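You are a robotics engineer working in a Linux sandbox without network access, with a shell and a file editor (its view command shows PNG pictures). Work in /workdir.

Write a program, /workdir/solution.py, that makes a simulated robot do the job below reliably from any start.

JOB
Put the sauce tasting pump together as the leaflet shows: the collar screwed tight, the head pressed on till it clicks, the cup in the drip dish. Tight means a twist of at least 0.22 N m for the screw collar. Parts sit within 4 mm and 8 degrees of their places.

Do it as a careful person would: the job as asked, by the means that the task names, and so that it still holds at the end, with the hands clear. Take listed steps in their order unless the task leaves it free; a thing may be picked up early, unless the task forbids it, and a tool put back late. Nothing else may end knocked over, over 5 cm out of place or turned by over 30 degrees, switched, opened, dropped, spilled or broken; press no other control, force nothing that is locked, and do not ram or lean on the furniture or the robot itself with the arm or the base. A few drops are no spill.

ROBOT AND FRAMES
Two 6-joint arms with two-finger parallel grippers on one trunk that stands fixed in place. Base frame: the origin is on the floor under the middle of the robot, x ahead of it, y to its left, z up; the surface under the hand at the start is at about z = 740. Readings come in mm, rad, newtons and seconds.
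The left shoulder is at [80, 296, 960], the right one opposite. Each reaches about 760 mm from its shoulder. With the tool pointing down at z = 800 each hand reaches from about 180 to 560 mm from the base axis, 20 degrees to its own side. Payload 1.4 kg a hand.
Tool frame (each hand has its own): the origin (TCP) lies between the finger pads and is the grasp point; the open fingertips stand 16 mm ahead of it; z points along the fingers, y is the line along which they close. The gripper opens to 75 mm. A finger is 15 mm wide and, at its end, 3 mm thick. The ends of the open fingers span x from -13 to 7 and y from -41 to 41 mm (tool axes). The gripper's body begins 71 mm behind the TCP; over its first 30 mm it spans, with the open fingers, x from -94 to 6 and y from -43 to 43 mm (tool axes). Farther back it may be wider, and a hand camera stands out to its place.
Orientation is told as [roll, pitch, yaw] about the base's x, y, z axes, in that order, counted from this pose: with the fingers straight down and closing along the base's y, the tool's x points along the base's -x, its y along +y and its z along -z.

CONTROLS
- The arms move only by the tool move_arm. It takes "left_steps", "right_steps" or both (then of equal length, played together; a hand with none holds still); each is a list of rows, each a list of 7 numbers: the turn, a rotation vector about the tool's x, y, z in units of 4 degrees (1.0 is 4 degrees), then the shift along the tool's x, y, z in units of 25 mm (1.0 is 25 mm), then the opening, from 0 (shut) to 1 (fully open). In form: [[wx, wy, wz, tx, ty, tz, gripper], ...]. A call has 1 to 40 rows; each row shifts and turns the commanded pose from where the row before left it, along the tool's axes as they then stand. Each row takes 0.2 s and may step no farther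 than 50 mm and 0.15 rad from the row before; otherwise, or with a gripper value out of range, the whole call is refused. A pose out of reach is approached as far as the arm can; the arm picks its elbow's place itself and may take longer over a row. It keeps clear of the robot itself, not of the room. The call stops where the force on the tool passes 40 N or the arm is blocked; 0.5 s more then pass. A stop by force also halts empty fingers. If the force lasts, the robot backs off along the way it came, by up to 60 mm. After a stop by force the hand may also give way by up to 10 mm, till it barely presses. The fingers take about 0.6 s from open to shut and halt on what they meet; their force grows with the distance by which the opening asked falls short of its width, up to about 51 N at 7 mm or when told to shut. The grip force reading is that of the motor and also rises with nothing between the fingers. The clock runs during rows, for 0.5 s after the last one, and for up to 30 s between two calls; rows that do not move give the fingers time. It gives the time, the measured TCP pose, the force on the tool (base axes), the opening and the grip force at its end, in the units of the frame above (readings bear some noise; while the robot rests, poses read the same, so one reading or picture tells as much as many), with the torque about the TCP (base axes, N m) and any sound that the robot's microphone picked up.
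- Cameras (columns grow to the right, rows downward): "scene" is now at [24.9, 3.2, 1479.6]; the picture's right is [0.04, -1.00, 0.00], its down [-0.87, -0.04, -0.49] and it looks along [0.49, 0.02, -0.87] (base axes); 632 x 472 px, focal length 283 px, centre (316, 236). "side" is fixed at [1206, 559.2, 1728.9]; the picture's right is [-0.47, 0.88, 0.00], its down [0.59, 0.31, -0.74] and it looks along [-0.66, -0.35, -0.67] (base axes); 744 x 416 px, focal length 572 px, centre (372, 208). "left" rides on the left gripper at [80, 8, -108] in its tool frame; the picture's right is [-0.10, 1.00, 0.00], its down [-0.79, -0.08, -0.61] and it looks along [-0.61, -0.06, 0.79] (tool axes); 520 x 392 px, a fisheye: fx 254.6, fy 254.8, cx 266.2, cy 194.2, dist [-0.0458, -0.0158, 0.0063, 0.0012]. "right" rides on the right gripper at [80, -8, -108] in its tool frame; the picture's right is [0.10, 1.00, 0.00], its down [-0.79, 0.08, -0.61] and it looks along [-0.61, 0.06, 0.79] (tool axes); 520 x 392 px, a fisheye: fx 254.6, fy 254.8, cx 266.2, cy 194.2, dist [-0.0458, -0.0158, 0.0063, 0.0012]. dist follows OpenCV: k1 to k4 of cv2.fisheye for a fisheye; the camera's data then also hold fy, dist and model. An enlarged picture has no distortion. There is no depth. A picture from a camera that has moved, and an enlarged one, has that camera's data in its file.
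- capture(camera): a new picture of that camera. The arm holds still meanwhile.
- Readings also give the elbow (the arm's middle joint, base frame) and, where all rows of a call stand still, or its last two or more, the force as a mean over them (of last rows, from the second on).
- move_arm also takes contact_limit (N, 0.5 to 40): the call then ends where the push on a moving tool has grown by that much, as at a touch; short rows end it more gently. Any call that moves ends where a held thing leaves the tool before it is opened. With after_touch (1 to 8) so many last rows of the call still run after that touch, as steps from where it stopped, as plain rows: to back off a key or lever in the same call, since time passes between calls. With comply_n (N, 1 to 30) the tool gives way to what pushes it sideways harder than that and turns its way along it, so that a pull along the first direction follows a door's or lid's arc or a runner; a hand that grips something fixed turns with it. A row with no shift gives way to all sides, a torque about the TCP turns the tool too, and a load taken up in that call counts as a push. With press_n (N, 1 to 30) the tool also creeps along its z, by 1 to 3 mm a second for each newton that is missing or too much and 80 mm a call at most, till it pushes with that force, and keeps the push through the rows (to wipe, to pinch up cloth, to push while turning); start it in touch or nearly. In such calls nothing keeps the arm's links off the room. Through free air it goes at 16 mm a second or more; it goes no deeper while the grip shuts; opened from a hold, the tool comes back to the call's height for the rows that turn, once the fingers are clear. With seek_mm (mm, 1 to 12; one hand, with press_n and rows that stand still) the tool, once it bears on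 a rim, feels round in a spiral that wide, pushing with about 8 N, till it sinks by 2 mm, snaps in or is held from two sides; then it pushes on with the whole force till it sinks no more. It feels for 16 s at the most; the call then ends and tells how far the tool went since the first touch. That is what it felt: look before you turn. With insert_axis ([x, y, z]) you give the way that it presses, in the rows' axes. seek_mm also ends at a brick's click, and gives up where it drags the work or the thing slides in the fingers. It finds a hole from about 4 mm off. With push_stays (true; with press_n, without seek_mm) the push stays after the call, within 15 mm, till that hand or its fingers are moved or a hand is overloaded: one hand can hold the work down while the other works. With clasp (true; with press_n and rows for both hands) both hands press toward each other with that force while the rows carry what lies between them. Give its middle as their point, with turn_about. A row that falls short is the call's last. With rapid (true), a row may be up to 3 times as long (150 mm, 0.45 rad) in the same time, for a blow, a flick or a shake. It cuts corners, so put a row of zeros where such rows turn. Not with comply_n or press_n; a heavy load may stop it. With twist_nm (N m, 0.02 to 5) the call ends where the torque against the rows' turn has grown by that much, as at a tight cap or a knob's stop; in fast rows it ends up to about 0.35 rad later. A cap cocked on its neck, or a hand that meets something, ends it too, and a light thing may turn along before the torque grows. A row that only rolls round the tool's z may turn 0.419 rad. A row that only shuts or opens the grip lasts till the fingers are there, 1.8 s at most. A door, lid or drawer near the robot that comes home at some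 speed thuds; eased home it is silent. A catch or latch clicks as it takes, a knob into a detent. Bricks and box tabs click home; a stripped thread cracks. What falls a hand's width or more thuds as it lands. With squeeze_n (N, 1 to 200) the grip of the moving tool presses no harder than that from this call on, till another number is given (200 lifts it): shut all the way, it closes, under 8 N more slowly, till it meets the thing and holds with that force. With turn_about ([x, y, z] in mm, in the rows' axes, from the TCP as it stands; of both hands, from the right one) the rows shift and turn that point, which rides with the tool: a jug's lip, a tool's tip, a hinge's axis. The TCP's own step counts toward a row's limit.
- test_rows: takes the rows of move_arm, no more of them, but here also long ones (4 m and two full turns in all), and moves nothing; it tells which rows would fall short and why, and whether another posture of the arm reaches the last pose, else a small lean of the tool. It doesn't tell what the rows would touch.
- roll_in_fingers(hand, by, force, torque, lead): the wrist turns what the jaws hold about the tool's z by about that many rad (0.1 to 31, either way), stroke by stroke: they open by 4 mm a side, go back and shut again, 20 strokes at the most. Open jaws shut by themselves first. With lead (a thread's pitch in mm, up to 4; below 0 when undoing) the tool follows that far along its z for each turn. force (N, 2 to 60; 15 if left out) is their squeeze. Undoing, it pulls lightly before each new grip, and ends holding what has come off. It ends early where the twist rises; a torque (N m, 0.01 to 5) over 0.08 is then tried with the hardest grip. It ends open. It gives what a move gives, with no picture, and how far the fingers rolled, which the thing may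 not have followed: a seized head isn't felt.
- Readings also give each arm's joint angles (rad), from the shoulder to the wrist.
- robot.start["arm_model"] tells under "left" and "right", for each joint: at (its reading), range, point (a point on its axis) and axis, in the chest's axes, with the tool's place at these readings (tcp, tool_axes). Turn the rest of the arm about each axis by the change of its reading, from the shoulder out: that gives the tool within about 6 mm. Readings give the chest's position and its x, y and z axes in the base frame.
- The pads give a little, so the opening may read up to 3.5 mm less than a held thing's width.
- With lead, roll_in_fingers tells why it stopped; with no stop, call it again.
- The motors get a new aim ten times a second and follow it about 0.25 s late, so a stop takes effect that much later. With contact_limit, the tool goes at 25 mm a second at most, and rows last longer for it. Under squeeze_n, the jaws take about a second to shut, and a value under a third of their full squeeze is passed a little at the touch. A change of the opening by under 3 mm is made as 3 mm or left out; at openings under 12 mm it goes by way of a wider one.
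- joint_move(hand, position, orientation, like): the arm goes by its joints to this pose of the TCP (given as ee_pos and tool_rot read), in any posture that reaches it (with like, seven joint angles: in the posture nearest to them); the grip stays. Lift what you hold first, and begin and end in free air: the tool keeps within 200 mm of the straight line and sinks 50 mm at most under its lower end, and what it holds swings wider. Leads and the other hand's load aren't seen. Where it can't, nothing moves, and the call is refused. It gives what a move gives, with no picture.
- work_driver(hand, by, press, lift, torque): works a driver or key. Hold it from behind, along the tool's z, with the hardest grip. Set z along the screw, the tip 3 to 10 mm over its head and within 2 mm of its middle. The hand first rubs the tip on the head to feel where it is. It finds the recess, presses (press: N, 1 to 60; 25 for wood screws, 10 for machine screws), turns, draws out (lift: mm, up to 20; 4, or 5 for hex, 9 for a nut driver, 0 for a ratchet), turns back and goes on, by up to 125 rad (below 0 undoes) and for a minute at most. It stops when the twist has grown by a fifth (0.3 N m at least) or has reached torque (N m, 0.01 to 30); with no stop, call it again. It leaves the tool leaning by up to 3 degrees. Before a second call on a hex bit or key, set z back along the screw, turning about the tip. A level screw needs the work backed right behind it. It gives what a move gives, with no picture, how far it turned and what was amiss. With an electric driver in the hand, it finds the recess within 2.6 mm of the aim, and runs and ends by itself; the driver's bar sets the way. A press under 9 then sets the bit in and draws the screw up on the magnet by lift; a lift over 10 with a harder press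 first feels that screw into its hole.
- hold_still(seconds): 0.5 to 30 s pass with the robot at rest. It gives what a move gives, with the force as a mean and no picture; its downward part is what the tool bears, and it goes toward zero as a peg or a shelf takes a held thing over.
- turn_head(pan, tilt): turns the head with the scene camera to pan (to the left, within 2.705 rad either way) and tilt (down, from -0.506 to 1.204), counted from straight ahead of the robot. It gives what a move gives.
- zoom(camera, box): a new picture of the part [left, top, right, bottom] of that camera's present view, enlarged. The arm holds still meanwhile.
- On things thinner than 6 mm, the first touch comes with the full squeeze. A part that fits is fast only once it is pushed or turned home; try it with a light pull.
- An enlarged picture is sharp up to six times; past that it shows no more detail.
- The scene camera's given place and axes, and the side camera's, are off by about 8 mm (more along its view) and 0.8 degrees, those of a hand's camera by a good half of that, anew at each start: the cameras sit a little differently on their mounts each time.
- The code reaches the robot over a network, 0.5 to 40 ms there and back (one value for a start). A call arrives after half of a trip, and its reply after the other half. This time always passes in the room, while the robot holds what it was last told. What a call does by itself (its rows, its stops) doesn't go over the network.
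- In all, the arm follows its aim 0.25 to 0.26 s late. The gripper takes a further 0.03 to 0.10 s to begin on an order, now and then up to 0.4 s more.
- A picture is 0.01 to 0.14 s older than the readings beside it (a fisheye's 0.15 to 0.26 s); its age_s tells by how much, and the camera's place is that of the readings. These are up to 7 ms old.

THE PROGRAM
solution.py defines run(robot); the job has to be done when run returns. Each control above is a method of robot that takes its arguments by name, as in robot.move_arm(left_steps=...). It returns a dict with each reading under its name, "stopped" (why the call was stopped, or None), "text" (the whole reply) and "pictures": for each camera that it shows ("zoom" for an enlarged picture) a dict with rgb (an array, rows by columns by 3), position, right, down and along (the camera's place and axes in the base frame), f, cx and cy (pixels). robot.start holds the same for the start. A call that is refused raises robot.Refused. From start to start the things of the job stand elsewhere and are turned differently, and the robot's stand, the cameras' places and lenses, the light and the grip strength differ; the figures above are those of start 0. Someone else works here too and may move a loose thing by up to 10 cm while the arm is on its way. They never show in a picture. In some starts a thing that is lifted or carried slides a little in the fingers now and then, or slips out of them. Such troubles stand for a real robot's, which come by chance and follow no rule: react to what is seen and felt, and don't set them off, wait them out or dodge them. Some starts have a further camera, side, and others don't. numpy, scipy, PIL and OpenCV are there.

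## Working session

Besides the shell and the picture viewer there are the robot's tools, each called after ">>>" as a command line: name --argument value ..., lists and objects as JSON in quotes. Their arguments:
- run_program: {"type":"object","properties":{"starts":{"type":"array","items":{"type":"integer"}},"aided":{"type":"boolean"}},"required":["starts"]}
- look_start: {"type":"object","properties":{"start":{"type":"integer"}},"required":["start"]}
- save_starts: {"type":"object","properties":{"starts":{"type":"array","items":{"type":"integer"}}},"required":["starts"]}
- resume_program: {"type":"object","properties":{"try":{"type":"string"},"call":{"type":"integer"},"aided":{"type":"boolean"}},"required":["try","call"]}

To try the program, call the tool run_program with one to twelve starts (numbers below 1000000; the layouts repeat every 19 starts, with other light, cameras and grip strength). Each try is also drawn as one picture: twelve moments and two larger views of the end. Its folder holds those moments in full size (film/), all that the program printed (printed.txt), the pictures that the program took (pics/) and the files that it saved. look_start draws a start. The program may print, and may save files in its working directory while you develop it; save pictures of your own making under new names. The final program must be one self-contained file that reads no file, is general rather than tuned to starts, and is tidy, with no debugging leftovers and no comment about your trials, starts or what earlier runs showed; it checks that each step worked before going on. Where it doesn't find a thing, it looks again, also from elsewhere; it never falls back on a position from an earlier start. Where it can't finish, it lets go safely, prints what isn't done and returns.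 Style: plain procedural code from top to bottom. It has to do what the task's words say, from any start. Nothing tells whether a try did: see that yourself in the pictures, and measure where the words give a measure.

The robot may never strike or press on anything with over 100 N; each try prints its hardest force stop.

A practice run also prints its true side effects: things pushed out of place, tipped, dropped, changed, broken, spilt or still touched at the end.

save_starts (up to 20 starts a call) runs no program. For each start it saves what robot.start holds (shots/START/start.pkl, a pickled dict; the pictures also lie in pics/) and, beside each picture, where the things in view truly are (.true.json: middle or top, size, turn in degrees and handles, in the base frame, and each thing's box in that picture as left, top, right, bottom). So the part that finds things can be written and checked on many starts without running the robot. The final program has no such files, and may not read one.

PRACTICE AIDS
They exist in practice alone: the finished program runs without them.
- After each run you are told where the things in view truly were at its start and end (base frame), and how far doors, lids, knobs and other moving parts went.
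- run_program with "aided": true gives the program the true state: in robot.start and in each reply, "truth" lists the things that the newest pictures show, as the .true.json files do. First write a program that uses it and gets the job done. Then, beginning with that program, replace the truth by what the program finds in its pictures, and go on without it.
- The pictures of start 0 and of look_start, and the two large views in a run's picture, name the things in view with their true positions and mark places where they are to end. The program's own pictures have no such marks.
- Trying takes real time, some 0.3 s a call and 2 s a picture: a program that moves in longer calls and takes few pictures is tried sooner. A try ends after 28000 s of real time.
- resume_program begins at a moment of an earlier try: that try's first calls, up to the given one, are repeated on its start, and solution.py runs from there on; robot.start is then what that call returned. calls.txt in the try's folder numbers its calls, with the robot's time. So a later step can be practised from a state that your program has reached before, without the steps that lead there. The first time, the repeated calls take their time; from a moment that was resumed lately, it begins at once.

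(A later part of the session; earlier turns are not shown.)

```bash
cd /workdir/src; cat e_clear.py f_move.py g_look.py
```

```text
# ---------------------------------------------------------------- keeping clear

HAND_BALLS = np.array(
    [(x, y, -74, 14) for x in np.linspace(-82, -5, 5) for y in (-32, -11, 11, 32)] + [(-80, 0, -93, 19)]
    + [(-44, 0, z, 31) for z in (-100, -120, -140)] + [(x, 0, -119, 10) for x in range(-5, 70, 14)]
    + [(85, y, -118, 20) for y in (-8, 8)], float)
LINK_BALLS = [np.array(balls, float) for balls in (
    [(0, 0, 180, 55), (0, 0, 264, 60)],
    [(60, 0, 55, 55), (120, 0, 60, 48), (180, 0, 60, 48), (245, 0, 60, 50)],
    [(74, 0, 0, 42), (74, 0, 50, 42), (74, 0, 70, 42), (37, 0, 25, 42)])]
HAND_SHAPE = [block((-94, 6), (-43, 43), (-88, -57)), solid([(-170, 30), (-88, 30)], at=shift(-44)),
              block((70, 104), (-22, 22), (-134, -100)), block((-20, 70), (-10, 10), (-125, -113))]
TRUNK = hulls([block((-300, 158), (-435, 435), (795, 862)), solid([(860, 45), (1560, 45)]),
               *(solid([(860, 55), (990, 55)], at=shift(60, y)) for y in (300, -300))])
# The fittings behind the work and the wall beside it, in the stand's frame.
ROOM = hulls([block((290, 900), (-900, 700), (0, 350)), block((-900, 900), (-900, -680), (0, 900))])


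def hand_balls(opening):
    """Balls (x, y, z, radius) that fill the gripper, in the tool frame."""
    rows = []
    for z, count in ((14.3, 3), (9, 3), (3, 3), (-4, 4), (-12, 4), (-22, 4), (-34, 4), (-46, 4), (-59, 5)):
        edge, radius = np.interp(z, FINGER[:, 0], FINGER[:, 1]), np.interp(z, FINGER[:, 0], FINGER[:, 2]) / 2
        places = np.linspace(edge + radius, FINGER_BACK + 1 - radius, count)
        rows += [(x, side * (opening / 2 + radius), z, radius) for x in places for side in (1, -1)]
    return np.vstack([rows, HAND_BALLS])


def part_balls(name, T):
    """Balls that fill a part at T."""
    rows = []
    for pose, half, corner in HULLS[name]:
        radius = norm(half[:2] - corner) + corner
        heights = np.linspace(-half[2], half[2], int(2 * half[2] / max(radius, 6)) + 2) * 0.8
        if radius < 15:
            rows += [(*spot(T @ pose, z=z), radius) for z in heights]
        else:
            rims = [ring(z, *(half[:2] - 4), max(corner - 4, 0), 0, 0)[::6] for z in heights]
            rows += [(*point, 5) for point in carry(T @ pose, np.vstack(rims))]
    return np.array(rows)


def arm_balls(hand, q, balls):
    """Centres and radii of the balls that fill an arm, with these balls riding on its tool."""
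    frames = links(hand, q)
    centres = [carry(T, b[:, :3]) for T, b in zip((*frames[:3], frames[-1]), (*LINK_BALLS, balls))]
    return np.concatenate(centres, -2), np.concatenate([b[:, 3] for b in (*LINK_BALLS, balls)])


def riding_balls(hand):
    """The gripper's balls as it stands, and those of what it holds."""
    held = [part_balls(name, state.known[name]) for name, holder in state.held.items() if holder == hand]
    return np.vstack([hand_balls(state.width[hand]), *held])


def obstacles(skip=(), moved=None, room=ROOM):
    """Hulls of the robot's trunk, the room and the known things, some skipped or taken as moved."""
    known = {**standing_things(), **(moved or {})}
    placed = [(T, HULLS[name]) for name, T in known.items() if name not in skip]
    placed += [(known["stand"], room)] if "stand" in known else []
    return TRUNK + [(T @ pose, half, corner) for T, boxes in placed for pose, half, corner in boxes]


def distance_to(boxes, centres, radii, horizon=60.0):
    """The least distance between each set of balls and these hulls, counted up to the horizon."""
    least = np.full(centres.shape[:-2], horizon)
    flat, each = centres.reshape(-1, 3), np.broadcast_to(radii, centres.shape[:-1]).ravel()
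    for T, half, corner in boxes:
        extent = np.abs(T[:3, :3]) @ half + horizon
        near = np.flatnonzero(np.abs(flat[:, 2] - T[2, 3]) < extent[2] + each)
        near = near[(np.abs(flat[near, :2] - T[:2, 3]) < extent[:2] + each[near, None]).all(1)]
        np.minimum.at(least.reshape(-1), near // len(radii), hull_distance(T, half, corner, flat[near]) - each[near])
    return least


def clearance(hand, q, balls, boxes, other_q=None):
    """How far the arm stays from the table, these hulls and the other arm, for each set of joint angles."""
    centres, radii = arm_balls(hand, q, balls)
    least = np.minimum(distance_to(boxes, centres, radii), (centres[..., 2] - radii).min(-1) - TABLE)
    other = OTHER[hand]
    theirs, sizes = arm_balls(other, joints_now(other) if other_q is None else other_q, riding_balls(other))
    apart = cdist(centres.reshape(-1, 3), theirs[sizes > 4]) - sizes[sizes > 4]
    return np.minimum(least, (apart.min(1).reshape(centres.shape[:-1]) - radii).min(-1) - 10)


# ---------------------------------------------------------------- moving
# state.aim holds the pose each arm was last told. The soft joints trail it, the more the harder the tool presses.

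def take_reply(reply):
    state.reply = reply
    state.clicks += "heard:" in reply["text"] and "snap" in reply["text"].split("heard:")[1]
    for hand in SIDE:
        joints = solve_joints(hand, reading(hand))
        shake_play(hand, joints - state.joints.get(hand, joints))
        state.joints[hand], state.width[hand] = joints, reply[hand + "_opening"]
        if reply["stopped"] or hand not in state.aim:
            state.aim[hand] = reading(hand)


def command(name, **arguments):
    try:
        take_reply(getattr(state.robot, name)(**arguments))
    except state.robot.Refused as refusal:
        raise Trouble(f"the robot refused a call: {refusal}")


def play(hand, aims, **options):
    """Leads an arm's aim through these poses."""
    for first in range(0, len(aims), 40):
        poses = np.array([state.aim[hand], *aims[first:first + 40]])
        steps = inv(poses[:-1]) @ poses[1:]
        turns = Rotation.from_matrix(steps[:, :3, :3]).as_rotvec() / (4 * DEG)
        rows = np.column_stack([turns, steps[:, :3, 3] / 25, np.full(len(steps), state.grip[hand])])
        command("move_arm", **{hand + "_steps": rows.tolist()}, **options)
        if state.reply["stopped"]:
            raise Trouble(f"the {hand} arm was stopped: {state.reply['stopped']}")
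        state.aim[hand] = poses[-1]


def lag(hand):
    return motion_between(reading(hand), state.aim[hand])


def eased(count):
    """Shares of a move after each of its rows, starting and ending gently."""
    pace = np.minimum(np.minimum(np.arange(count), np.arange(count)[::-1]) + 1, 3)
    return np.cumsum(pace) / pace.sum()


def sweep(hand, goal):
    """Goes to these true joint angles along a straight line in joint space."""
    start, end = solve_joints(hand, state.aim[hand]), as_read(hand, goal)
    poses = links(hand, np.linspace(start, end, 21))[-1]
    pace = np.abs([norm(motion_between(A, B).reshape(2, 3), axis=1) for A, B in zip(poses, poses[1:])]).max(0)
    count = int(20 * max(pace[0] / 0.13, pace[1] / 38)) + 3
    play(hand, links(hand, start + eased(count)[:, None] * (end - start))[-1])


def way_to(hand, T):
    """The change of the reading that brings the tool to T."""
    q = solve_joints(hand, T)
    if joint_slack(hand, q) < -0.005:
        raise Trouble(f"a place is out of the {hand} arm's reach")
    return motion_between(reading(hand), links(hand, as_read(hand, q))[-1])


def shove(hand, motion, pace=12.0):
    """Moves the aim along a straight line, by up to pace mm a row."""
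    count = int(max(norm(motion[3:]) / pace, norm(motion[:3]) / 0.1) * 1.3) + 1
    play(hand, [nudged(state.aim[hand], motion * share) for share in eased(count)])


def relax(hand):
    """Takes the push out of the arm."""
    shove(hand, -lag(hand))


def reach(hand, T, within_mm=0.7):
    """Takes the tool straight to T and takes up what the soft joints leave."""
    for _ in range(10):
        motion = way_to(hand, T)
        if norm(motion[3:]) < within_mm and norm(motion[:3]) < within_mm * DEG:
            break
        shove(hand, motion)
        if norm(lag(hand)[3:]) > 12:
            relax(hand)
            raise Trouble(f"the {hand} hand met something")


def lower(hand, T, step=3.0, press=7.0):
    """Takes the tool down to T, or till it trails its aim by press mm. Returns the height that is still missing."""
    while True:
        left = spot(tool_now(hand))[2] - T[2, 3]
        if left < 0.5 or -lag(hand)[5] > press:
            return left
        motion = way_to(hand, shift(z=left - min(step, left + 0.5)) @ T)
        motion[:5] *= 0.7
        motion[3:5] = np.clip(motion[3:5] + lag(hand)[3:5], -6, 6) - lag(hand)[3:5]
        shove(hand, motion)


def withdraw(hand, distance):
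    """Backs the hand out in the plane of its fingers, along the way that gets it clearest."""
    tool, count = tool_now(hand), 120
    slants, tips = rng.normal(0, 0.3, (2, count)) * rng.random(count)
    slants += rng.choice([0, 0.5, 1], count) * np.arctan2(tool[2, 0], -tool[2, 2])
    shares = np.linspace(0, 1, 9)[:, None] * rng.choice([1, 1, 0.6, 0.35], count)
    ways = (tool @ shift(distance * shares * np.sin(slants), 0, -distance * shares * np.cos(slants))
            @ spin("y", tips * shares ** 2))
    q = solve_joints(hand, ways)
    gaps = clearance(hand, q, riding_balls(hand), obstacles())
    score = gaps[-1] + 10 * np.minimum(gaps.min(0) - gaps[0], 0) - 10 * np.abs(tips)
    best = np.argmax(score + 1000 * np.minimum(joint_slack(hand, q[1:]).min(0) - 0.02, 0))
    play(hand, links(hand, as_read(hand, q[1:, best]))[-1])


def rise(hand, height):
    """Lifts the tool by this much, or as far as the arm can."""
    poses = shift(z=np.linspace(0, height, 8)) @ tool_now(hand)
    reachable = joint_slack(hand, solve_joints(hand, poses)) > 0
    shove(hand, way_to(hand, poses[max(np.cumprod(reachable).sum() - 1, 0)]) - lag(hand), 10)


def route(hand, goal, margin=30.0):
    """Joint angles to pass through, clear of everything known: the shortest way over random stations."""
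    start, balls, boxes = joints_now(hand), riding_balls(hand), obstacles()
    ends = clearance(hand, np.array([start, goal]), balls, boxes)
    for count, scatter in ((0, 0), (120, 0.25), (250, 0.5), (400, 0.8)):
        extra = start + rng.random((count, 1)) * (goal - start) + rng.normal(0, scatter, (count, 6))
        nodes = np.vstack([start, goal, extra, PARKED])
        good = (joint_slack(hand, nodes) > 0.05) & (clearance(hand, nodes, balls, boxes) > margin)
        nodes = np.vstack([nodes[:2], nodes[2:][good[2:]]])
        weights = [1.5, 1.5, 1.2, 0.8, 0.6, 0.4]
        lengths, cleared = cdist(nodes * weights, nodes * weights) + 0.1, set()
        for _ in range(1 + count):
            before = shortest_path(lengths, indices=1, return_predecessors=True)[1]
            way = [0]
            while way[-1] != 1 and before[0] >= 0:
                way.append(before[way[-1]])
            legs = [leg for leg in zip(way, way[1:]) if leg not in cleared]
            if before[0] < 0:
                break
            if not legs:
                return nodes[way[1:]]
            a, b = legs[0]
            line = np.linspace(nodes[a], nodes[b], int(lengths[a, b] / 0.05) + 3)
            from_ends = cdist(spot(links(hand, line)[-1]), spot(links(hand, nodes[:2])[-1]))
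            needed = np.minimum(margin, (np.minimum(ends, 0.6 * ends) - 1 + 0.15 * from_ends).min(1))
            if (clearance(hand, line, balls, boxes) > needed).all():
                cleared.add((a, b))
            else:
                lengths[a, b] = lengths[b, a] = 0
    raise NoWay(f"there is no clear way for the {hand} arm")


def travel(hand, goal, margin=30.0):
    if np.abs(joints_now(hand) - goal).max() > 0.03:
        for station in route(hand, goal, margin):
            sweep(hand, station)


def park():
    for hand in sorted(SIDE, key=lambda hand: -tool_now(hand)[2, 3]):
        travel(hand, PARKED)


def set_fingers(hand, opening, squeeze=200):
    """Opens the fingers to so many mm, or shuts them with a squeeze of so many newtons."""
    state.grip[hand], state.squeezing[hand] = min(opening / 75, 1.0), squeeze < 200
    play(hand, [state.aim[hand]] * 3, squeeze_n=squeeze)


# ---------------------------------------------------------------- looking

def good_fit(name):
    """The share of a thing's edges that must match for it to count as seen."""
    return {"spring": 0.33, "ball": 0.35, "jar": 0.38, "cup": 0.36, "dish": 0.36, "stand": 0.5}.get(name, 0.42)


def photograph(camera, point, radius):
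    """An enlarged view of the ball with this radius about a point."""
    lens = state.lenses[camera]
    if camera != "scene":
        command("hold_still", seconds=0.5)
    local = spot(inv(camera_now(camera)), *point)
    if camera == "scene":
        middle, half = lens["f"] * local[:2] / local[2], lens["f"] * radius / local[2] * np.array([4 / 3, 1])
    else:
        angle = np.arctan2(norm(local[:2]), local[2])
        bent = angle * (1 + np.polyval([*lens["dist"][::-1], 0], angle ** 2))
        middle, half = lens["f"] * bent * unit(local[:2]), np.full(2, lens["f"] * radius / norm(local))
    size = np.array(lens["rgb"].shape[1::-1])
    half = np.minimum(half * max(1, size[0] / 12 / half[0]), size / 2)
    middle = np.clip(middle + [lens["cx"], lens["cy"]], half, size - half)
    box = np.round(np.r_[middle - half, middle + half]).astype(int).tolist()
    view = make_view(state.robot.zoom(camera=camera, box=box)["pictures"]["zoom"], camera_now(camera))
    view.camera = camera
    return view


def place_blockers(view):
    view.blockers = {name: (SHAPES[name], apparent(view, name)) for name in state.known if name in SHAPES}
    for hand in SIDE:
        shape = finger_shapes(state.width[hand]) + HAND_SHAPE * (hand != view.camera)
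        view.blockers[hand] = (shape, apparent(view, hand))


def recognise(view, name, allowance=None, strict=0.0):
    """Looks for a thing where it is believed to be, or within an allowance of that, and learns from it.

    Returns True if it is there, False if it is not, and None if too little of it would show.
    """
    place_blockers(view)
    T, H = expectation(view, name)
    extra = 0 if allowance is None else H[:, SLOTS[name]] @ allowance @ H[:, SLOTS[name]].T
    cov = 2 * H @ state.doubt @ H.T + extra + spread(0.3, 0.3, 0.3, 0.3)
    fit = sight(view, name, T, cov)
    report(view, name, T, cov, fit)
    if fit.quality < good_fit(name) + strict or surprise(T, cov, fit.T) > 30:
        return False if fit.share > 0.25 else None
    if allowance is not None:
        loosen(name, allowance)
    learn(view, fit, T, H)
    return True


def middle_of(name):
    return spot(pose_of(name), *MIDDLES[name])


def size_of(name):
    return norm(part_balls(name, EYE)[:, :3] - MIDDLES[name], axis=1).max() + 6


def viewpoints(hand, point, directions, distance, scatter, count=12000):
    """Joint angles from which the hand's camera sees a point past its fingers, the best first."""
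    looks = unit(directions[rng.integers(len(directions), size=count)] + rng.normal(0, scatter, (count, 3)))
    ranges, offsets = distance * (1 + np.abs(rng.normal(0, 2 * scatter, count))), rng.normal(0, 0.15, (2, count))
    cameras = axes(point - looks * ranges[:, None], rng.normal(size=(count, 3)), looks)
    q = solve_joints(hand, cameras @ spin("x", -0.4 - np.abs(offsets[0]) / 2) @ spin("y", offsets[1])
                     @ inv(camera_mount(hand)))
    cost = 3 * cdist(looks, directions).min(1) + ranges / distance + 0.15 * norm(q - joints_now(hand), axis=1)
    good = np.flatnonzero(joint_slack(hand, q) > 0.08)
    lines = point - looks[good, None] * (ranges[good, None] * np.linspace(0.25, 1, 16))[..., None]
    theirs, sizes = arm_balls(OTHER[hand], joints_now(OTHER[hand]), HAND_BALLS)
    past_arm = (cdist(lines.reshape(-1, 3), theirs) - sizes).reshape(len(good), 16 * len(sizes)).min(1)
    good = good[np.minimum(distance_to(obstacles(), lines, np.zeros(16)), past_arm) > 12]
    return q[good[np.argsort(cost[good])[:400]]]


def look_from(hand, point, directions, distance, margin=30.0, coming=()):
    """Brings a hand's camera to where it looks at a point as nearly along one of these directions as it can.

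    It leaves room for the other arm's coming joint angles.
    """
    for scatter in (0.15, 0.3, 0.6):
        q = viewpoints(hand, point, unit(np.array(directions, float)), distance, scatter)
        for other_q in (None, *coming):
            q = q[clearance(hand, q, riding_balls(hand), obstacles(), other_q) > margin] if len(q) else q
        for _ in range(3):
            if len(q):
                with suppress(NoWay):
                    return travel(hand, q[0], margin)
                q = q[norm(q - q[0], axis=1) > 0.8]
    raise NoWay(f"the {hand} camera cannot get a view")


def calibrate(hand):
    """The hand looks at its own fingers, and at the stand from several sides."""
    count, s = 0, SIDE[hand]
    for x, y in ((0.3, -0.2), (0, 0.25), (0.7, -0.1), (0.1, -0.7), (0.6, -0.6)) * 2:
        look_from(hand, middle_of("stand"), [(x, s * y, -1)], 260 if count else 300, 30 if count else 55)
        if count < 2:
            set_fingers(hand, (75, 30)[count])
            recognise(photograph(hand, spot(tool_now(hand)), state.width[hand] / 2 + 24), hand)
            set_fingers(hand, 75)
        count += bool(recognise(photograph(hand, middle_of("stand"), 120 if count else 150), "stand"))
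        if count == 5:
            break
    travel(hand, PARKED)
    if count < 3:
        raise Trouble(f"the {hand} camera does not make out the stand")
```

```bash
cd /workdir/src; cat h_find.py h_plan.py
```

```text
# ---------------------------------------------------------------- finding things

# How a thing can rest, the usual ways first: its direction that points up, and the height of its middle.
RESTS = {
    "leaflet": [(0, 0, 1, 132)], "stand": [(0, 0, 1, 15)], "board": [(0, 0, 1, 8)],
    "head": [(0, 0, 1, 16), (-0.09, 0.95, 0.3, 12.3), (-0.09, -0.95, 0.3, 12.3), (0, 0, -1, 16)],
    "piston": [(0, 0, 1, 33), (1, 0, -0.09, 8.3)],
    "dish": [(0, 0, 1, 8), (0, 0, -1, 8)],
    "collar": [(0, 0, 1, 14), (0, 0, -1, 15), (1, 0, -0.73, 21.8), (1, 0, 0, 25.6)],
    "jar": [(0, 0, 1, 52), (1, 0, 0, 28), (0, 0, -1, 53)],
    "barrel": [(1, 0, 0.16, 13.5), (0, 0, -1, 56)],
    "cup": [(0, 0, 1, 18), (1, 0, 0.19, 18.7), (0, 0, -1, 18)],
    "spring": [(0, 0, 1, 18), (1, 0, 0, 9)],
    "ball": [(0, 0, 1, 6)],
}
COLOURS = {"head": "red", "piston": "blue", "board": "green", "dish": "dark", "collar": "dark", "barrel": "pale",
           "cup": "pale"}


def rest_poses(name, rest, step):
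    """Poses of a thing that rests in this way over the base's origin, turned by steps of so many degrees."""
    T = shift(z=TABLE + rest[3]) @ inv(axes(MIDDLES[name], [1, 0, 0.01], rest[:3]))
    period = SEATS[name].turn if name in SEATS and abs(rest[2]) == 1 else 360
    return spin("z", np.arange(0, period if period > 15 else 1, step) * DEG) @ T


def colour_mask(view, name):
    """The pixels whose colour suits a thing."""
    r, g, b = np.moveaxis(cv2.GaussianBlur(view.rgb, (0, 0), 1.5).astype(np.float32) + 10, -1, 0)
    masks = {"red": r > 1.5 * np.maximum(g, b), "blue": (b > 1.35 * r) & (b > 1.1 * g),
             "green": (g > 1.25 * r) & (g > 1.08 * b)}
    plain, dark = ~sum(masks.values()).astype(bool), r + g + b < 0.5 * np.percentile(r + g + b, 85)
    masks.update(dark=plain & dark, pale=plain & ~dark)
    if name in COLOURS:
        return masks[COLOURS[name]]
    return cv2.blur((masks["pale"] | masks["green"]).astype(np.float32), (41, 41)) > 0.3


def unexplained(view):
    """The pixels that show neither the robot nor a known thing, though things may lie on flat ones."""
    mask, boxes = np.ones(view.size[::-1], np.uint8), obstacles(room=[])
    for hand in SIDE:
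        centres, radii = arm_balls(hand, joints_now(hand), riding_balls(hand))
        boxes += [(shift(*centre), np.full(3, radius), radius) for centre, radius in zip(centres, radii)]
    for T, half, corner in boxes:
        points = carry(T, np.vstack([ring(z, *half[:2], corner, 0, 0)[::4] for z in (-half[2], half[2])]))
        depth = (points - spot(view.T)) @ view.T[:3, 2] - 20
        front, back = points[depth > 0, None], points[depth <= 0]
        cuts = front + (back - front) * (depth[depth > 0, None] / (depth[depth > 0, None] - depth[depth <= 0]))[..., None]
        if len(front) and hull_distance(T, half, corner, spot(view.T)) > 10:
            outline = cv2.convexHull(project(view, np.vstack([front[:, 0], *cuts])).astype(np.int32))
            cv2.polylines(mask, [outline], True, 0, 7)
            if half[2] > 6 or half[:2].min() < 60:
                cv2.fillConvexPoly(mask, outline, 0)
    return mask


def ground_height(points):
    """How high the board or the stand's plate lifts what lies at these places."""
    height = 0 * points[..., 0]
    for name in {"board", "stand"} & set(state.known):
        T, half, _ = HULLS[name][0]
        height += 2 * half[2] * (np.abs(carry(inv(pose_of(name) @ T), points)[..., :2]) < half[:2]).all(-1)
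    return height


def ground_points(view, pixels, height):
    """Where the rays through these pixels are so high over the table."""
    rays = np.column_stack([(pixels - view.middle) / view.f, np.ones(len(pixels))]) @ view.T[:3, :3].T
    return spot(view.T) + rays * ((TABLE + height - view.T[2, 3]) / np.minimum(rays[:, 2], -0.05))[:, None]


def edge_scores(view, layers, name, T, offsets):
    """How well a thing at T matches the edge layers after each of these shifts."""
    central = shift(*offsets.mean(0)) @ T
    points, tangents = contour(SHAPES[name], spot(inv(central) @ view.T), size_of(name) / 6)
    chosen = np.unique(np.linspace(0, len(points) - 1, 70).astype(int))
    bins = direction_bins(pixels_and_normals(view, central, points[chosen], tangents[chosen])[1])
    moves, score = (offsets @ view.T[:3, :3]).astype(np.float32), 0
    for point, k in zip(carry(inv(view.T) @ T, points[chosen]).astype(np.float32), bins):
        u, v = (((point[i] + moves[:, i]) * view.f / (point[2] + moves[:, 2]) + view.middle[i] + 0.5)
                .astype(int).clip(0, view.size[i] - 1) for i in (0, 1))
        score += layers[k, v, u]
    return score / len(bins)


def guesses(view, name):
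    """For each way a thing may rest and be turned, the pose at which it matches the unexplained edges best."""
    free = unexplained(view)
    layers = np.array([cv2.dilate(layer * free, np.ones((3, 3))) for layer in view.layers])
    size = size_of(name) * view.f / norm(ground_points(view, view.size[None] / 2, 0) - spot(view.T))
    busy = cv2.blur((layers.max(0) > 0.6).astype(np.float32), (int(1.5 * size),) * 2) > 0.08
    likely = cv2.dilate(colour_mask(view, name) * free, np.ones((7, 7))) & busy
    pixels, out = 3 * np.argwhere(likely[::3, ::3])[:, ::-1], []
    for rest in RESTS[name]:
        middles = ground_points(view, pixels, rest[3] + ground_height(ground_points(view, pixels, rest[3])))
        if name in SEATS:
            middles = middles[(np.abs(carry(inv(pose_of("stand")), middles)[:, :2] - [25, -70]) < [265, 570]).all(1)]
        for T in rest_poses(name, rest, 400 / size) if len(middles) else ():
            if name not in ("leaflet", "stand") or T[0, 0] > 0.7:
                offsets = middles - spot(T, *MIDDLES[name])
                score = edge_scores(view, layers, name, T, offsets)
                out.append(Record(score=score.max(), view=view, rest=rest, T=shift(*offsets[score.argmax()]) @ T))
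    return out


def rest_allowance(name, T, across):
    """How far off a thing at rest may be; near the board it may lie partly on it."""
    uneven = name in SEATS and np.ptp(ground_height(spot(T, *MIDDLES[name]) + (size_of(name) + 9) * RADIAL)) > 0
    lean = 5 if uneven and name in ("barrel", "head") else 0.3 if abs(T[2, 2]) > 0.999 else 2
    turn = min(400 / size_of(name), 5)
    return spread(lean, turn, across, 4 if uneven else 0.4, T[:3, :3] @ MIDDLES[name])


def locate(name, views):
    """Looks for a thing all over these views, makes sure of it in a close-up and adds it to what is known."""
    fits, tested = [], []
    for view in views:
        view.T = camera_now(view.camera)
        place_blockers(view)
    ranked = sorted((g for view in views for g in guesses(view, name)), key=lambda g: -g.score)
    for guess in [g for rest in RESTS[name] for g in [g for g in ranked if g.rest == rest][:5]]:
        range_doubt = along((0.006 if "stand" in state.known else 0.025) * (spot(guess.T) - spot(guess.view.T)))
        fit = sight(guess.view, name, guess.T, rest_allowance(name, guess.T, 3) + spread(0.7, 0, 0, 2) + range_doubt)
        u, v = project(guess.view, part_balls(name, fit.T)[:, :3]).astype(int).clip(0, guess.view.size - 1).T
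        guess.merit = fit.quality * min(fit.share + 0.3, 1) * min(colour_mask(guess.view, name)[v, u].mean() + 0.4, 1)
        if guess.merit > good_fit(name) + 0.08:
            fits.append(guess)
    for guess in sorted(fits, key=lambda g: 0.13 * (g.rest != RESTS[name][0]) - g.merit):
        if all(norm(spot(guess.T) - place) > 10 for place in tested):
            tested.append(spot(guess.T))
            assume(name, guess.T, rest_allowance(name, guess.T, 10))
            note("located", name, guess.merit, guess.view.camera, middle_of(name), guess.T[2, :3])
            if recognise(photograph(guess.view.camera, middle_of(name), size_of(name) + 20), name, strict=0.08):
                state.finder[name] = guess.view.camera
                return
            forget(name)


def missing_parts():
    return [name for name in RESTS if name in SEATS and name not in state.known]


def table_spots():
    return [spot(pose_of("stand"), x, y) for x in (-160, 60) for y in (-130, 130, -400, 400)]


def search_from_head():
    if missing_parts():
        views = [photograph("scene", point, 150) for point in table_spots()]
        for name in missing_parts():
            locate(name, views)


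def search_from_hands(wanted):
    """The hands' cameras go over the table till all parts are found, and more closely for the one wanted now."""
    for distance, slant in ((300, -0.3), (260, 0.4)):
        for point in table_spots():
            hand = "left" if point[1] > pose_of("stand")[1, 3] else "right"
            if wanted in missing_parts() or (missing_parts() and slant < 0):
                with suppress(NoWay):
                    look_from(hand, point, [(slant, 0, -1)], distance, 50)
                    view = photograph(hand, point, 0.55 * distance)
                    for name in missing_parts():
                        locate(name, [view])
                    travel(hand, PARKED)


def check_table(wanted):
    """Looks whether the loose parts still lie where they were, and finds those that do not."""
    park()
    views = [photograph("scene", spot(pose_of("stand"), -30, y), 230) for y in (-250, 250)]
    for name in SEATS:
        if name in state.known and name not in state.fitted and state.finder[name] == "scene":
            view, allowance = views[int(middle_of(name)[1] > pose_of("stand")[1, 3])], nudge_allowance(name, 1.5)
            if not recognise(view, name, allowance, strict=0.12):
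                if recognise(photograph("scene", middle_of(name), size_of(name) + 20), name, allowance) is False:
                    note("gone", name)
                    forget(name)
    search_from_head()
    search_from_hands(wanted)
    if wanted not in state.known:
        raise Trouble(f"the {wanted} is nowhere to be seen")


def turn_head(pan, tilt):
    command("turn_head", pan=pan, tilt=tilt)
    picture = state.robot.capture(camera="scene")["pictures"]["scene"]
    T = axes(picture["position"], picture["right"], picture["along"])
    assume("scene", T, spread(0.6, 0.6, 5, 5) + along(18 * T[:3, 2]))
    if "stand" in state.known:
        recognise(photograph("scene", middle_of("stand"), 160), "stand")


def survey():
    """Finds the stand, the leaflet, the board and the parts, and learns the errors of both arms."""
    park()
    for pan, tilt in ((0, 1.05), (0.3, 0.95), (-0.3, 1.15)):
        turn_head(pan, tilt)
        for name, point in (("stand", (420, 0, TABLE)), ("leaflet", (600, 220, 870)), ("board", (370, 240, TABLE))):
            for radius in (270, 400):
                if name not in state.known:
                    locate(name, [photograph("scene", np.array(point), radius)])
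        if {"stand", "leaflet", "board"} <= set(state.known):
            break
    if "stand" not in state.known:
        raise Trouble("the stand is nowhere to be seen")
    if pan:
        turn_head(0, 1.05)
    search_from_head()
    for hand in SIDE:
        calibrate(hand)


# ---------------------------------------------------------------- choosing how to hold a part

def seat(on, at, entry, turn=15, fall=0.0, slack=3.5, lean=4.0):
    """Where a part belongs on another.

    The part first meets anything entry mm over the place where it is let go, and drops by fall from there. It fits
    again after a turn by so many degrees, and counts as seated within slack mm of its height and lean degrees.
    """
    return Record(on=on, at=at, entry=entry, turn=turn, fall=fall, slack=slack, lean=lean * DEG)


SEATS = {
    "jar": seat("stand", shift(z=9.5), 30, turn=90, slack=6),
    "barrel": seat("jar", shift(z=7.1), 98),
    "ball": seat("barrel", shift(z=58.4), 0, fall=62.6, slack=15, lean=90),
    "spring": seat("barrel", shift(z=57.4), 17, fall=37.6, slack=12, lean=20),
    "piston": seat("barrel", shift(z=93), 19, slack=5, lean=9),
    "collar": seat("jar", shift(z=102.7), 65),
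    "head": seat("piston", shift(z=53.5), 14, turn=360, lean=6),
    "dish": seat("stand", shift(-73.4, 0, 9.5) @ spin("z", 90 * DEG), 5, turn=180, slack=2.2, lean=3),
    "cup": seat("dish", shift(z=3.2), 13),
}
HOVER, LIFT, RELEASE = 16.0, 70.0, 9.0


def grip(width, heights, pad, squeeze, azimuths=range(360), slide=0.0, walls=(0,), stop=0.0, tilt=125, room=20, cost=0.0):
    """A way to hold a part where it is this wide; on a soft part the fingers stop at a set opening.

    The pads' point (x, z) goes to a height on its axis or on a wall so far off it, and may slide along flat sides.
    """
    return Record(width=width, heights=heights, pad=(pad[0], 0, pad[1]), squeeze=squeeze, azimuths=list(azimuths),
                  slide=slide, walls=walls, stop=stop, least=stop - 2 if stop else width - 5, tilt=tilt,
                  opening=min(width + room, 75), cost=cost, grasps=None)


GRIPS = {
    "jar": [grip(56, (62, 74), (-3, 4), 30, range(0, 360, 90)), grip(42.5, (96, 99), (-2, 6), 30, room=24, cost=0.3)],
    "barrel": [grip(27, (109, 111.5), (-1, 10), 30, room=17), grip(26.2, (66, 80), (-1, 9), 30, room=17)],
    "ball": [grip(12, (0, 0), (0, 11.5), 10, tilt=40, room=16)],
    "spring": [grip(18, (30, 32), (-2, 8), 10, room=18), grip(18, (27, 31), (0, 11), 10, room=18, cost=0.2)],
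    "piston": [grip(11, (50, 58), (-2, 7), 25), grip(11, (32, 45), (0, 12), 25, cost=0.2)],
    "collar": [grip(51.4, (11, 13), (-3, 8), 30)],
    "head": [grip(38, (28, 28), (-2, 8), 40)],
    "dish": [grip(52, (13, 15), (-0.5, 11.5), 15, (0, 180), 17), grip(60, (13, 15), (-0.5, 11.5), 15, (90, 270), 14),
             grip(2, (12, 13), (-0.5, 11.5), 15, (0, 180), 12, (-24.7, 24.7), cost=0.15),
             grip(2, (12, 13), (-0.5, 11.5), 15, (90, 270), 9, (-28.7, 28.7), cost=0.15)],
    "cup": [grip(44, (32, 35), (-2, 7), 4, stop=37.5)],
}


def seat_of(name):
    """A part's pose when it is fitted; the head's spout points to the dish."""
    T = pose_of(SEATS[name].on) @ SEATS[name].at
    return axes(spot(T), -pose_of("stand")[:3, 0], UP) if name == "head" else T


def turned_copies(name, T):
    """The poses of a part that serve as well as T."""
    copies = T @ spin("z", np.arange(0, 360, SEATS[name].turn) * DEG)
    leans = (0, -0.4, 0.4) if name == "ball" else (0,)
    return np.vstack([copies @ spin("x", a) @ spin("y", b) for a in leans for b in leans])


def release_poses(name):
    return turned_copies(name, shift(z=SEATS[name].fall) @ seat_of(name))


def grasps_of(name, hold, count=6000):
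    """Tool poses in a part's frame at which the fingers touch it with their pads only."""
    if hold.grasps is None:
        slides, tilts = rng.uniform(-1, 1, (2, count))
        grasps = (shift(z=rng.uniform(*hold.heights, count)) @ spin("z", rng.choice(hold.azimuths, count) * DEG)
                  @ shift(slides * hold.slide, rng.choice(hold.walls, count)) @ spin("y", tilts * hold.tilt * DEG)
                  @ DOWN @ inv(shift(*hold.pad)))
        balls = hand_balls(hold.width + 6)
        hold.grasps = grasps[distance_to(HULLS[name], carry(grasps, balls[:, :3]), balls[:, 3], 5.0) > 2.3]
    return hold.grasps


def awkwardness(hand, tools, rises, opening, boxes):
    """How near the arm comes to its stops or to touching anything on a vertical line over each tool pose.

    Zero is ideal; from 1 on it will not do.
    """
    q, balls = solve_joints(hand, shift(z=np.array(rises))[:, None] @ tools), hand_balls(opening)
    balls[:, 3] += np.clip(-balls[:, 2] / 15, 0, 6)
    cost = np.exp((0.045 - joint_slack(hand, q).min(0)) / 0.08) + (tools[:, 2, 1] / 0.25) ** 2
    good = np.flatnonzero(cost < 1.6)
    good = good[np.argsort(cost[good] > 1, kind="stable")]
    cost[good[500:]], good = 9, good[:500]
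    cost[good] += np.exp((0.5 - clearance(hand, q[:, good], balls, boxes, PARKED).min(0)) / 3)
    return cost


def drawbacks(name, hand, start, grasps):
    """Counts against grasps whose camera would see the part end on, and against those like one that failed."""
    cost = 0.5 * np.exp((unit(spot(grasps @ CAMERA[hand]) - MIDDLES[name])[:, 2] - 1) / 0.06)
    for failed_name, failed_hand, failed in state.failed:
        if (failed_name, failed_hand) == (name, hand):
            cost += 0.7 * (((start @ grasps)[:, :3, :3] * failed[:3, :3]).sum((1, 2)) > 2.6)
    return cost


def picks(name, start):
    """For each hand and way of holding, the grasps by which a part can be taken from this pose, the easiest first."""
    out, boxes = [], obstacles(moved={name: start})
    for hold in GRIPS[name]:
        for hand in SIDE:
            grasps = grasps_of(name, hold)
            grasps = grasps[np.abs((start @ grasps)[:, 2, 1]) < 0.25]
            costs = awkwardness(hand, start @ grasps, (5 * (name == "ball"), 12, 30, LIFT), hold.opening, boxes)
            costs = np.where(costs < 1, costs + hold.cost + drawbacks(name, hand, start, grasps), np.inf)
            order = np.argsort(costs)[:np.isfinite(costs).sum()]
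            out.append((hand, hold, grasps[order], costs[order]))
    return out


def best_carry(name, choices, goals, entry):
    """The easiest of these picks by which a part gets to one of these goals: a hand, a grasp and the goal; or None.

    Of grasps that are much alike, or differ only by a turn about a round part, only the easiest is tried.
    """
    best, least, boxes = None, np.inf, obstacles([name])
    for hand, hold, grasps, costs in choices:
        untried = (joint_slack(hand, solve_joints(hand, goals[:, None] @ grasps)) > 0.045).any(0)
        traits = grasps[:, 2 * (len(goals) > 4):3] * [25, 25, 25, 0.6]
        for k in np.flatnonzero(untried):
            if untried[k] and costs[k] < least:
                untried &= norm(traits - traits[k], axis=(1, 2)) > 1
                placing = awkwardness(hand, goals @ grasps[k], (0, entry / 2, entry + HOVER), hold.width + RELEASE, boxes)
                if placing.min() < 1 and costs[k] + placing.min() < least:
                    least = costs[k] + placing.min()
                    best = Record(hand=hand, hold=hold, grasp=grasps[k], goal=goals[placing.argmin()], cost=least)
    return best


def free_places(name, count=3000):
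    """Poses in which a part can rest on a free stretch of the table, the upright and the roomy ones first."""
    x, y, _ = carry(pose_of("stand"), rng.uniform([-170, -400, 0], [60, 430, 0], (count, 3))).T
    rests = np.array([rest_poses(name, rest, 360)[0] for rest in RESTS[name] if rest[2] != -1])
    places = shift(x, y) @ spin("z", rng.uniform(0, 2 * np.pi, count)) @ rng.choice(rests, count)
    balls = part_balls(name, EYE)
    room = distance_to(obstacles([name]), carry(places, balls[:, :3]), balls[:, 3], 45.0)
    order = np.argsort(np.abs(x - 370) / 10 + rng.normal(0, 8, count) - room - 10 * places[:, 2, 2])
    return places[order[room[order] > 12]]


def plan_carry(name):
    """A carry straight to the part's seat, or else to a place on the table from which there is an easier one."""
    choices, entry = picks(name, pose_of(name)), SEATS[name].entry
    direct, detours = best_carry(name, choices, release_poses(name), entry), []
    if direct and direct.cost < 1.4:
        return direct, True
    for place in free_places(name)[:500]:
        first = best_carry(name, choices, turned_copies(name, place), 15)
        if first:
            second = best_carry(name, picks(name, place), release_poses(name), entry)
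            detours.append((first.cost + (second.cost if second else 10), first))
        if sum(cost < 10 for cost, _ in detours) > 3 or len(detours) > 60:
            break
    cost, first = min(detours, key=lambda detour: detour[0], default=(np.inf, None))
    if direct and direct.cost < cost + 0.3:
        return direct, True
    if not first:
        forget(name)
        raise Trouble(f"no hand can get at the {name}")
    return first, False
```

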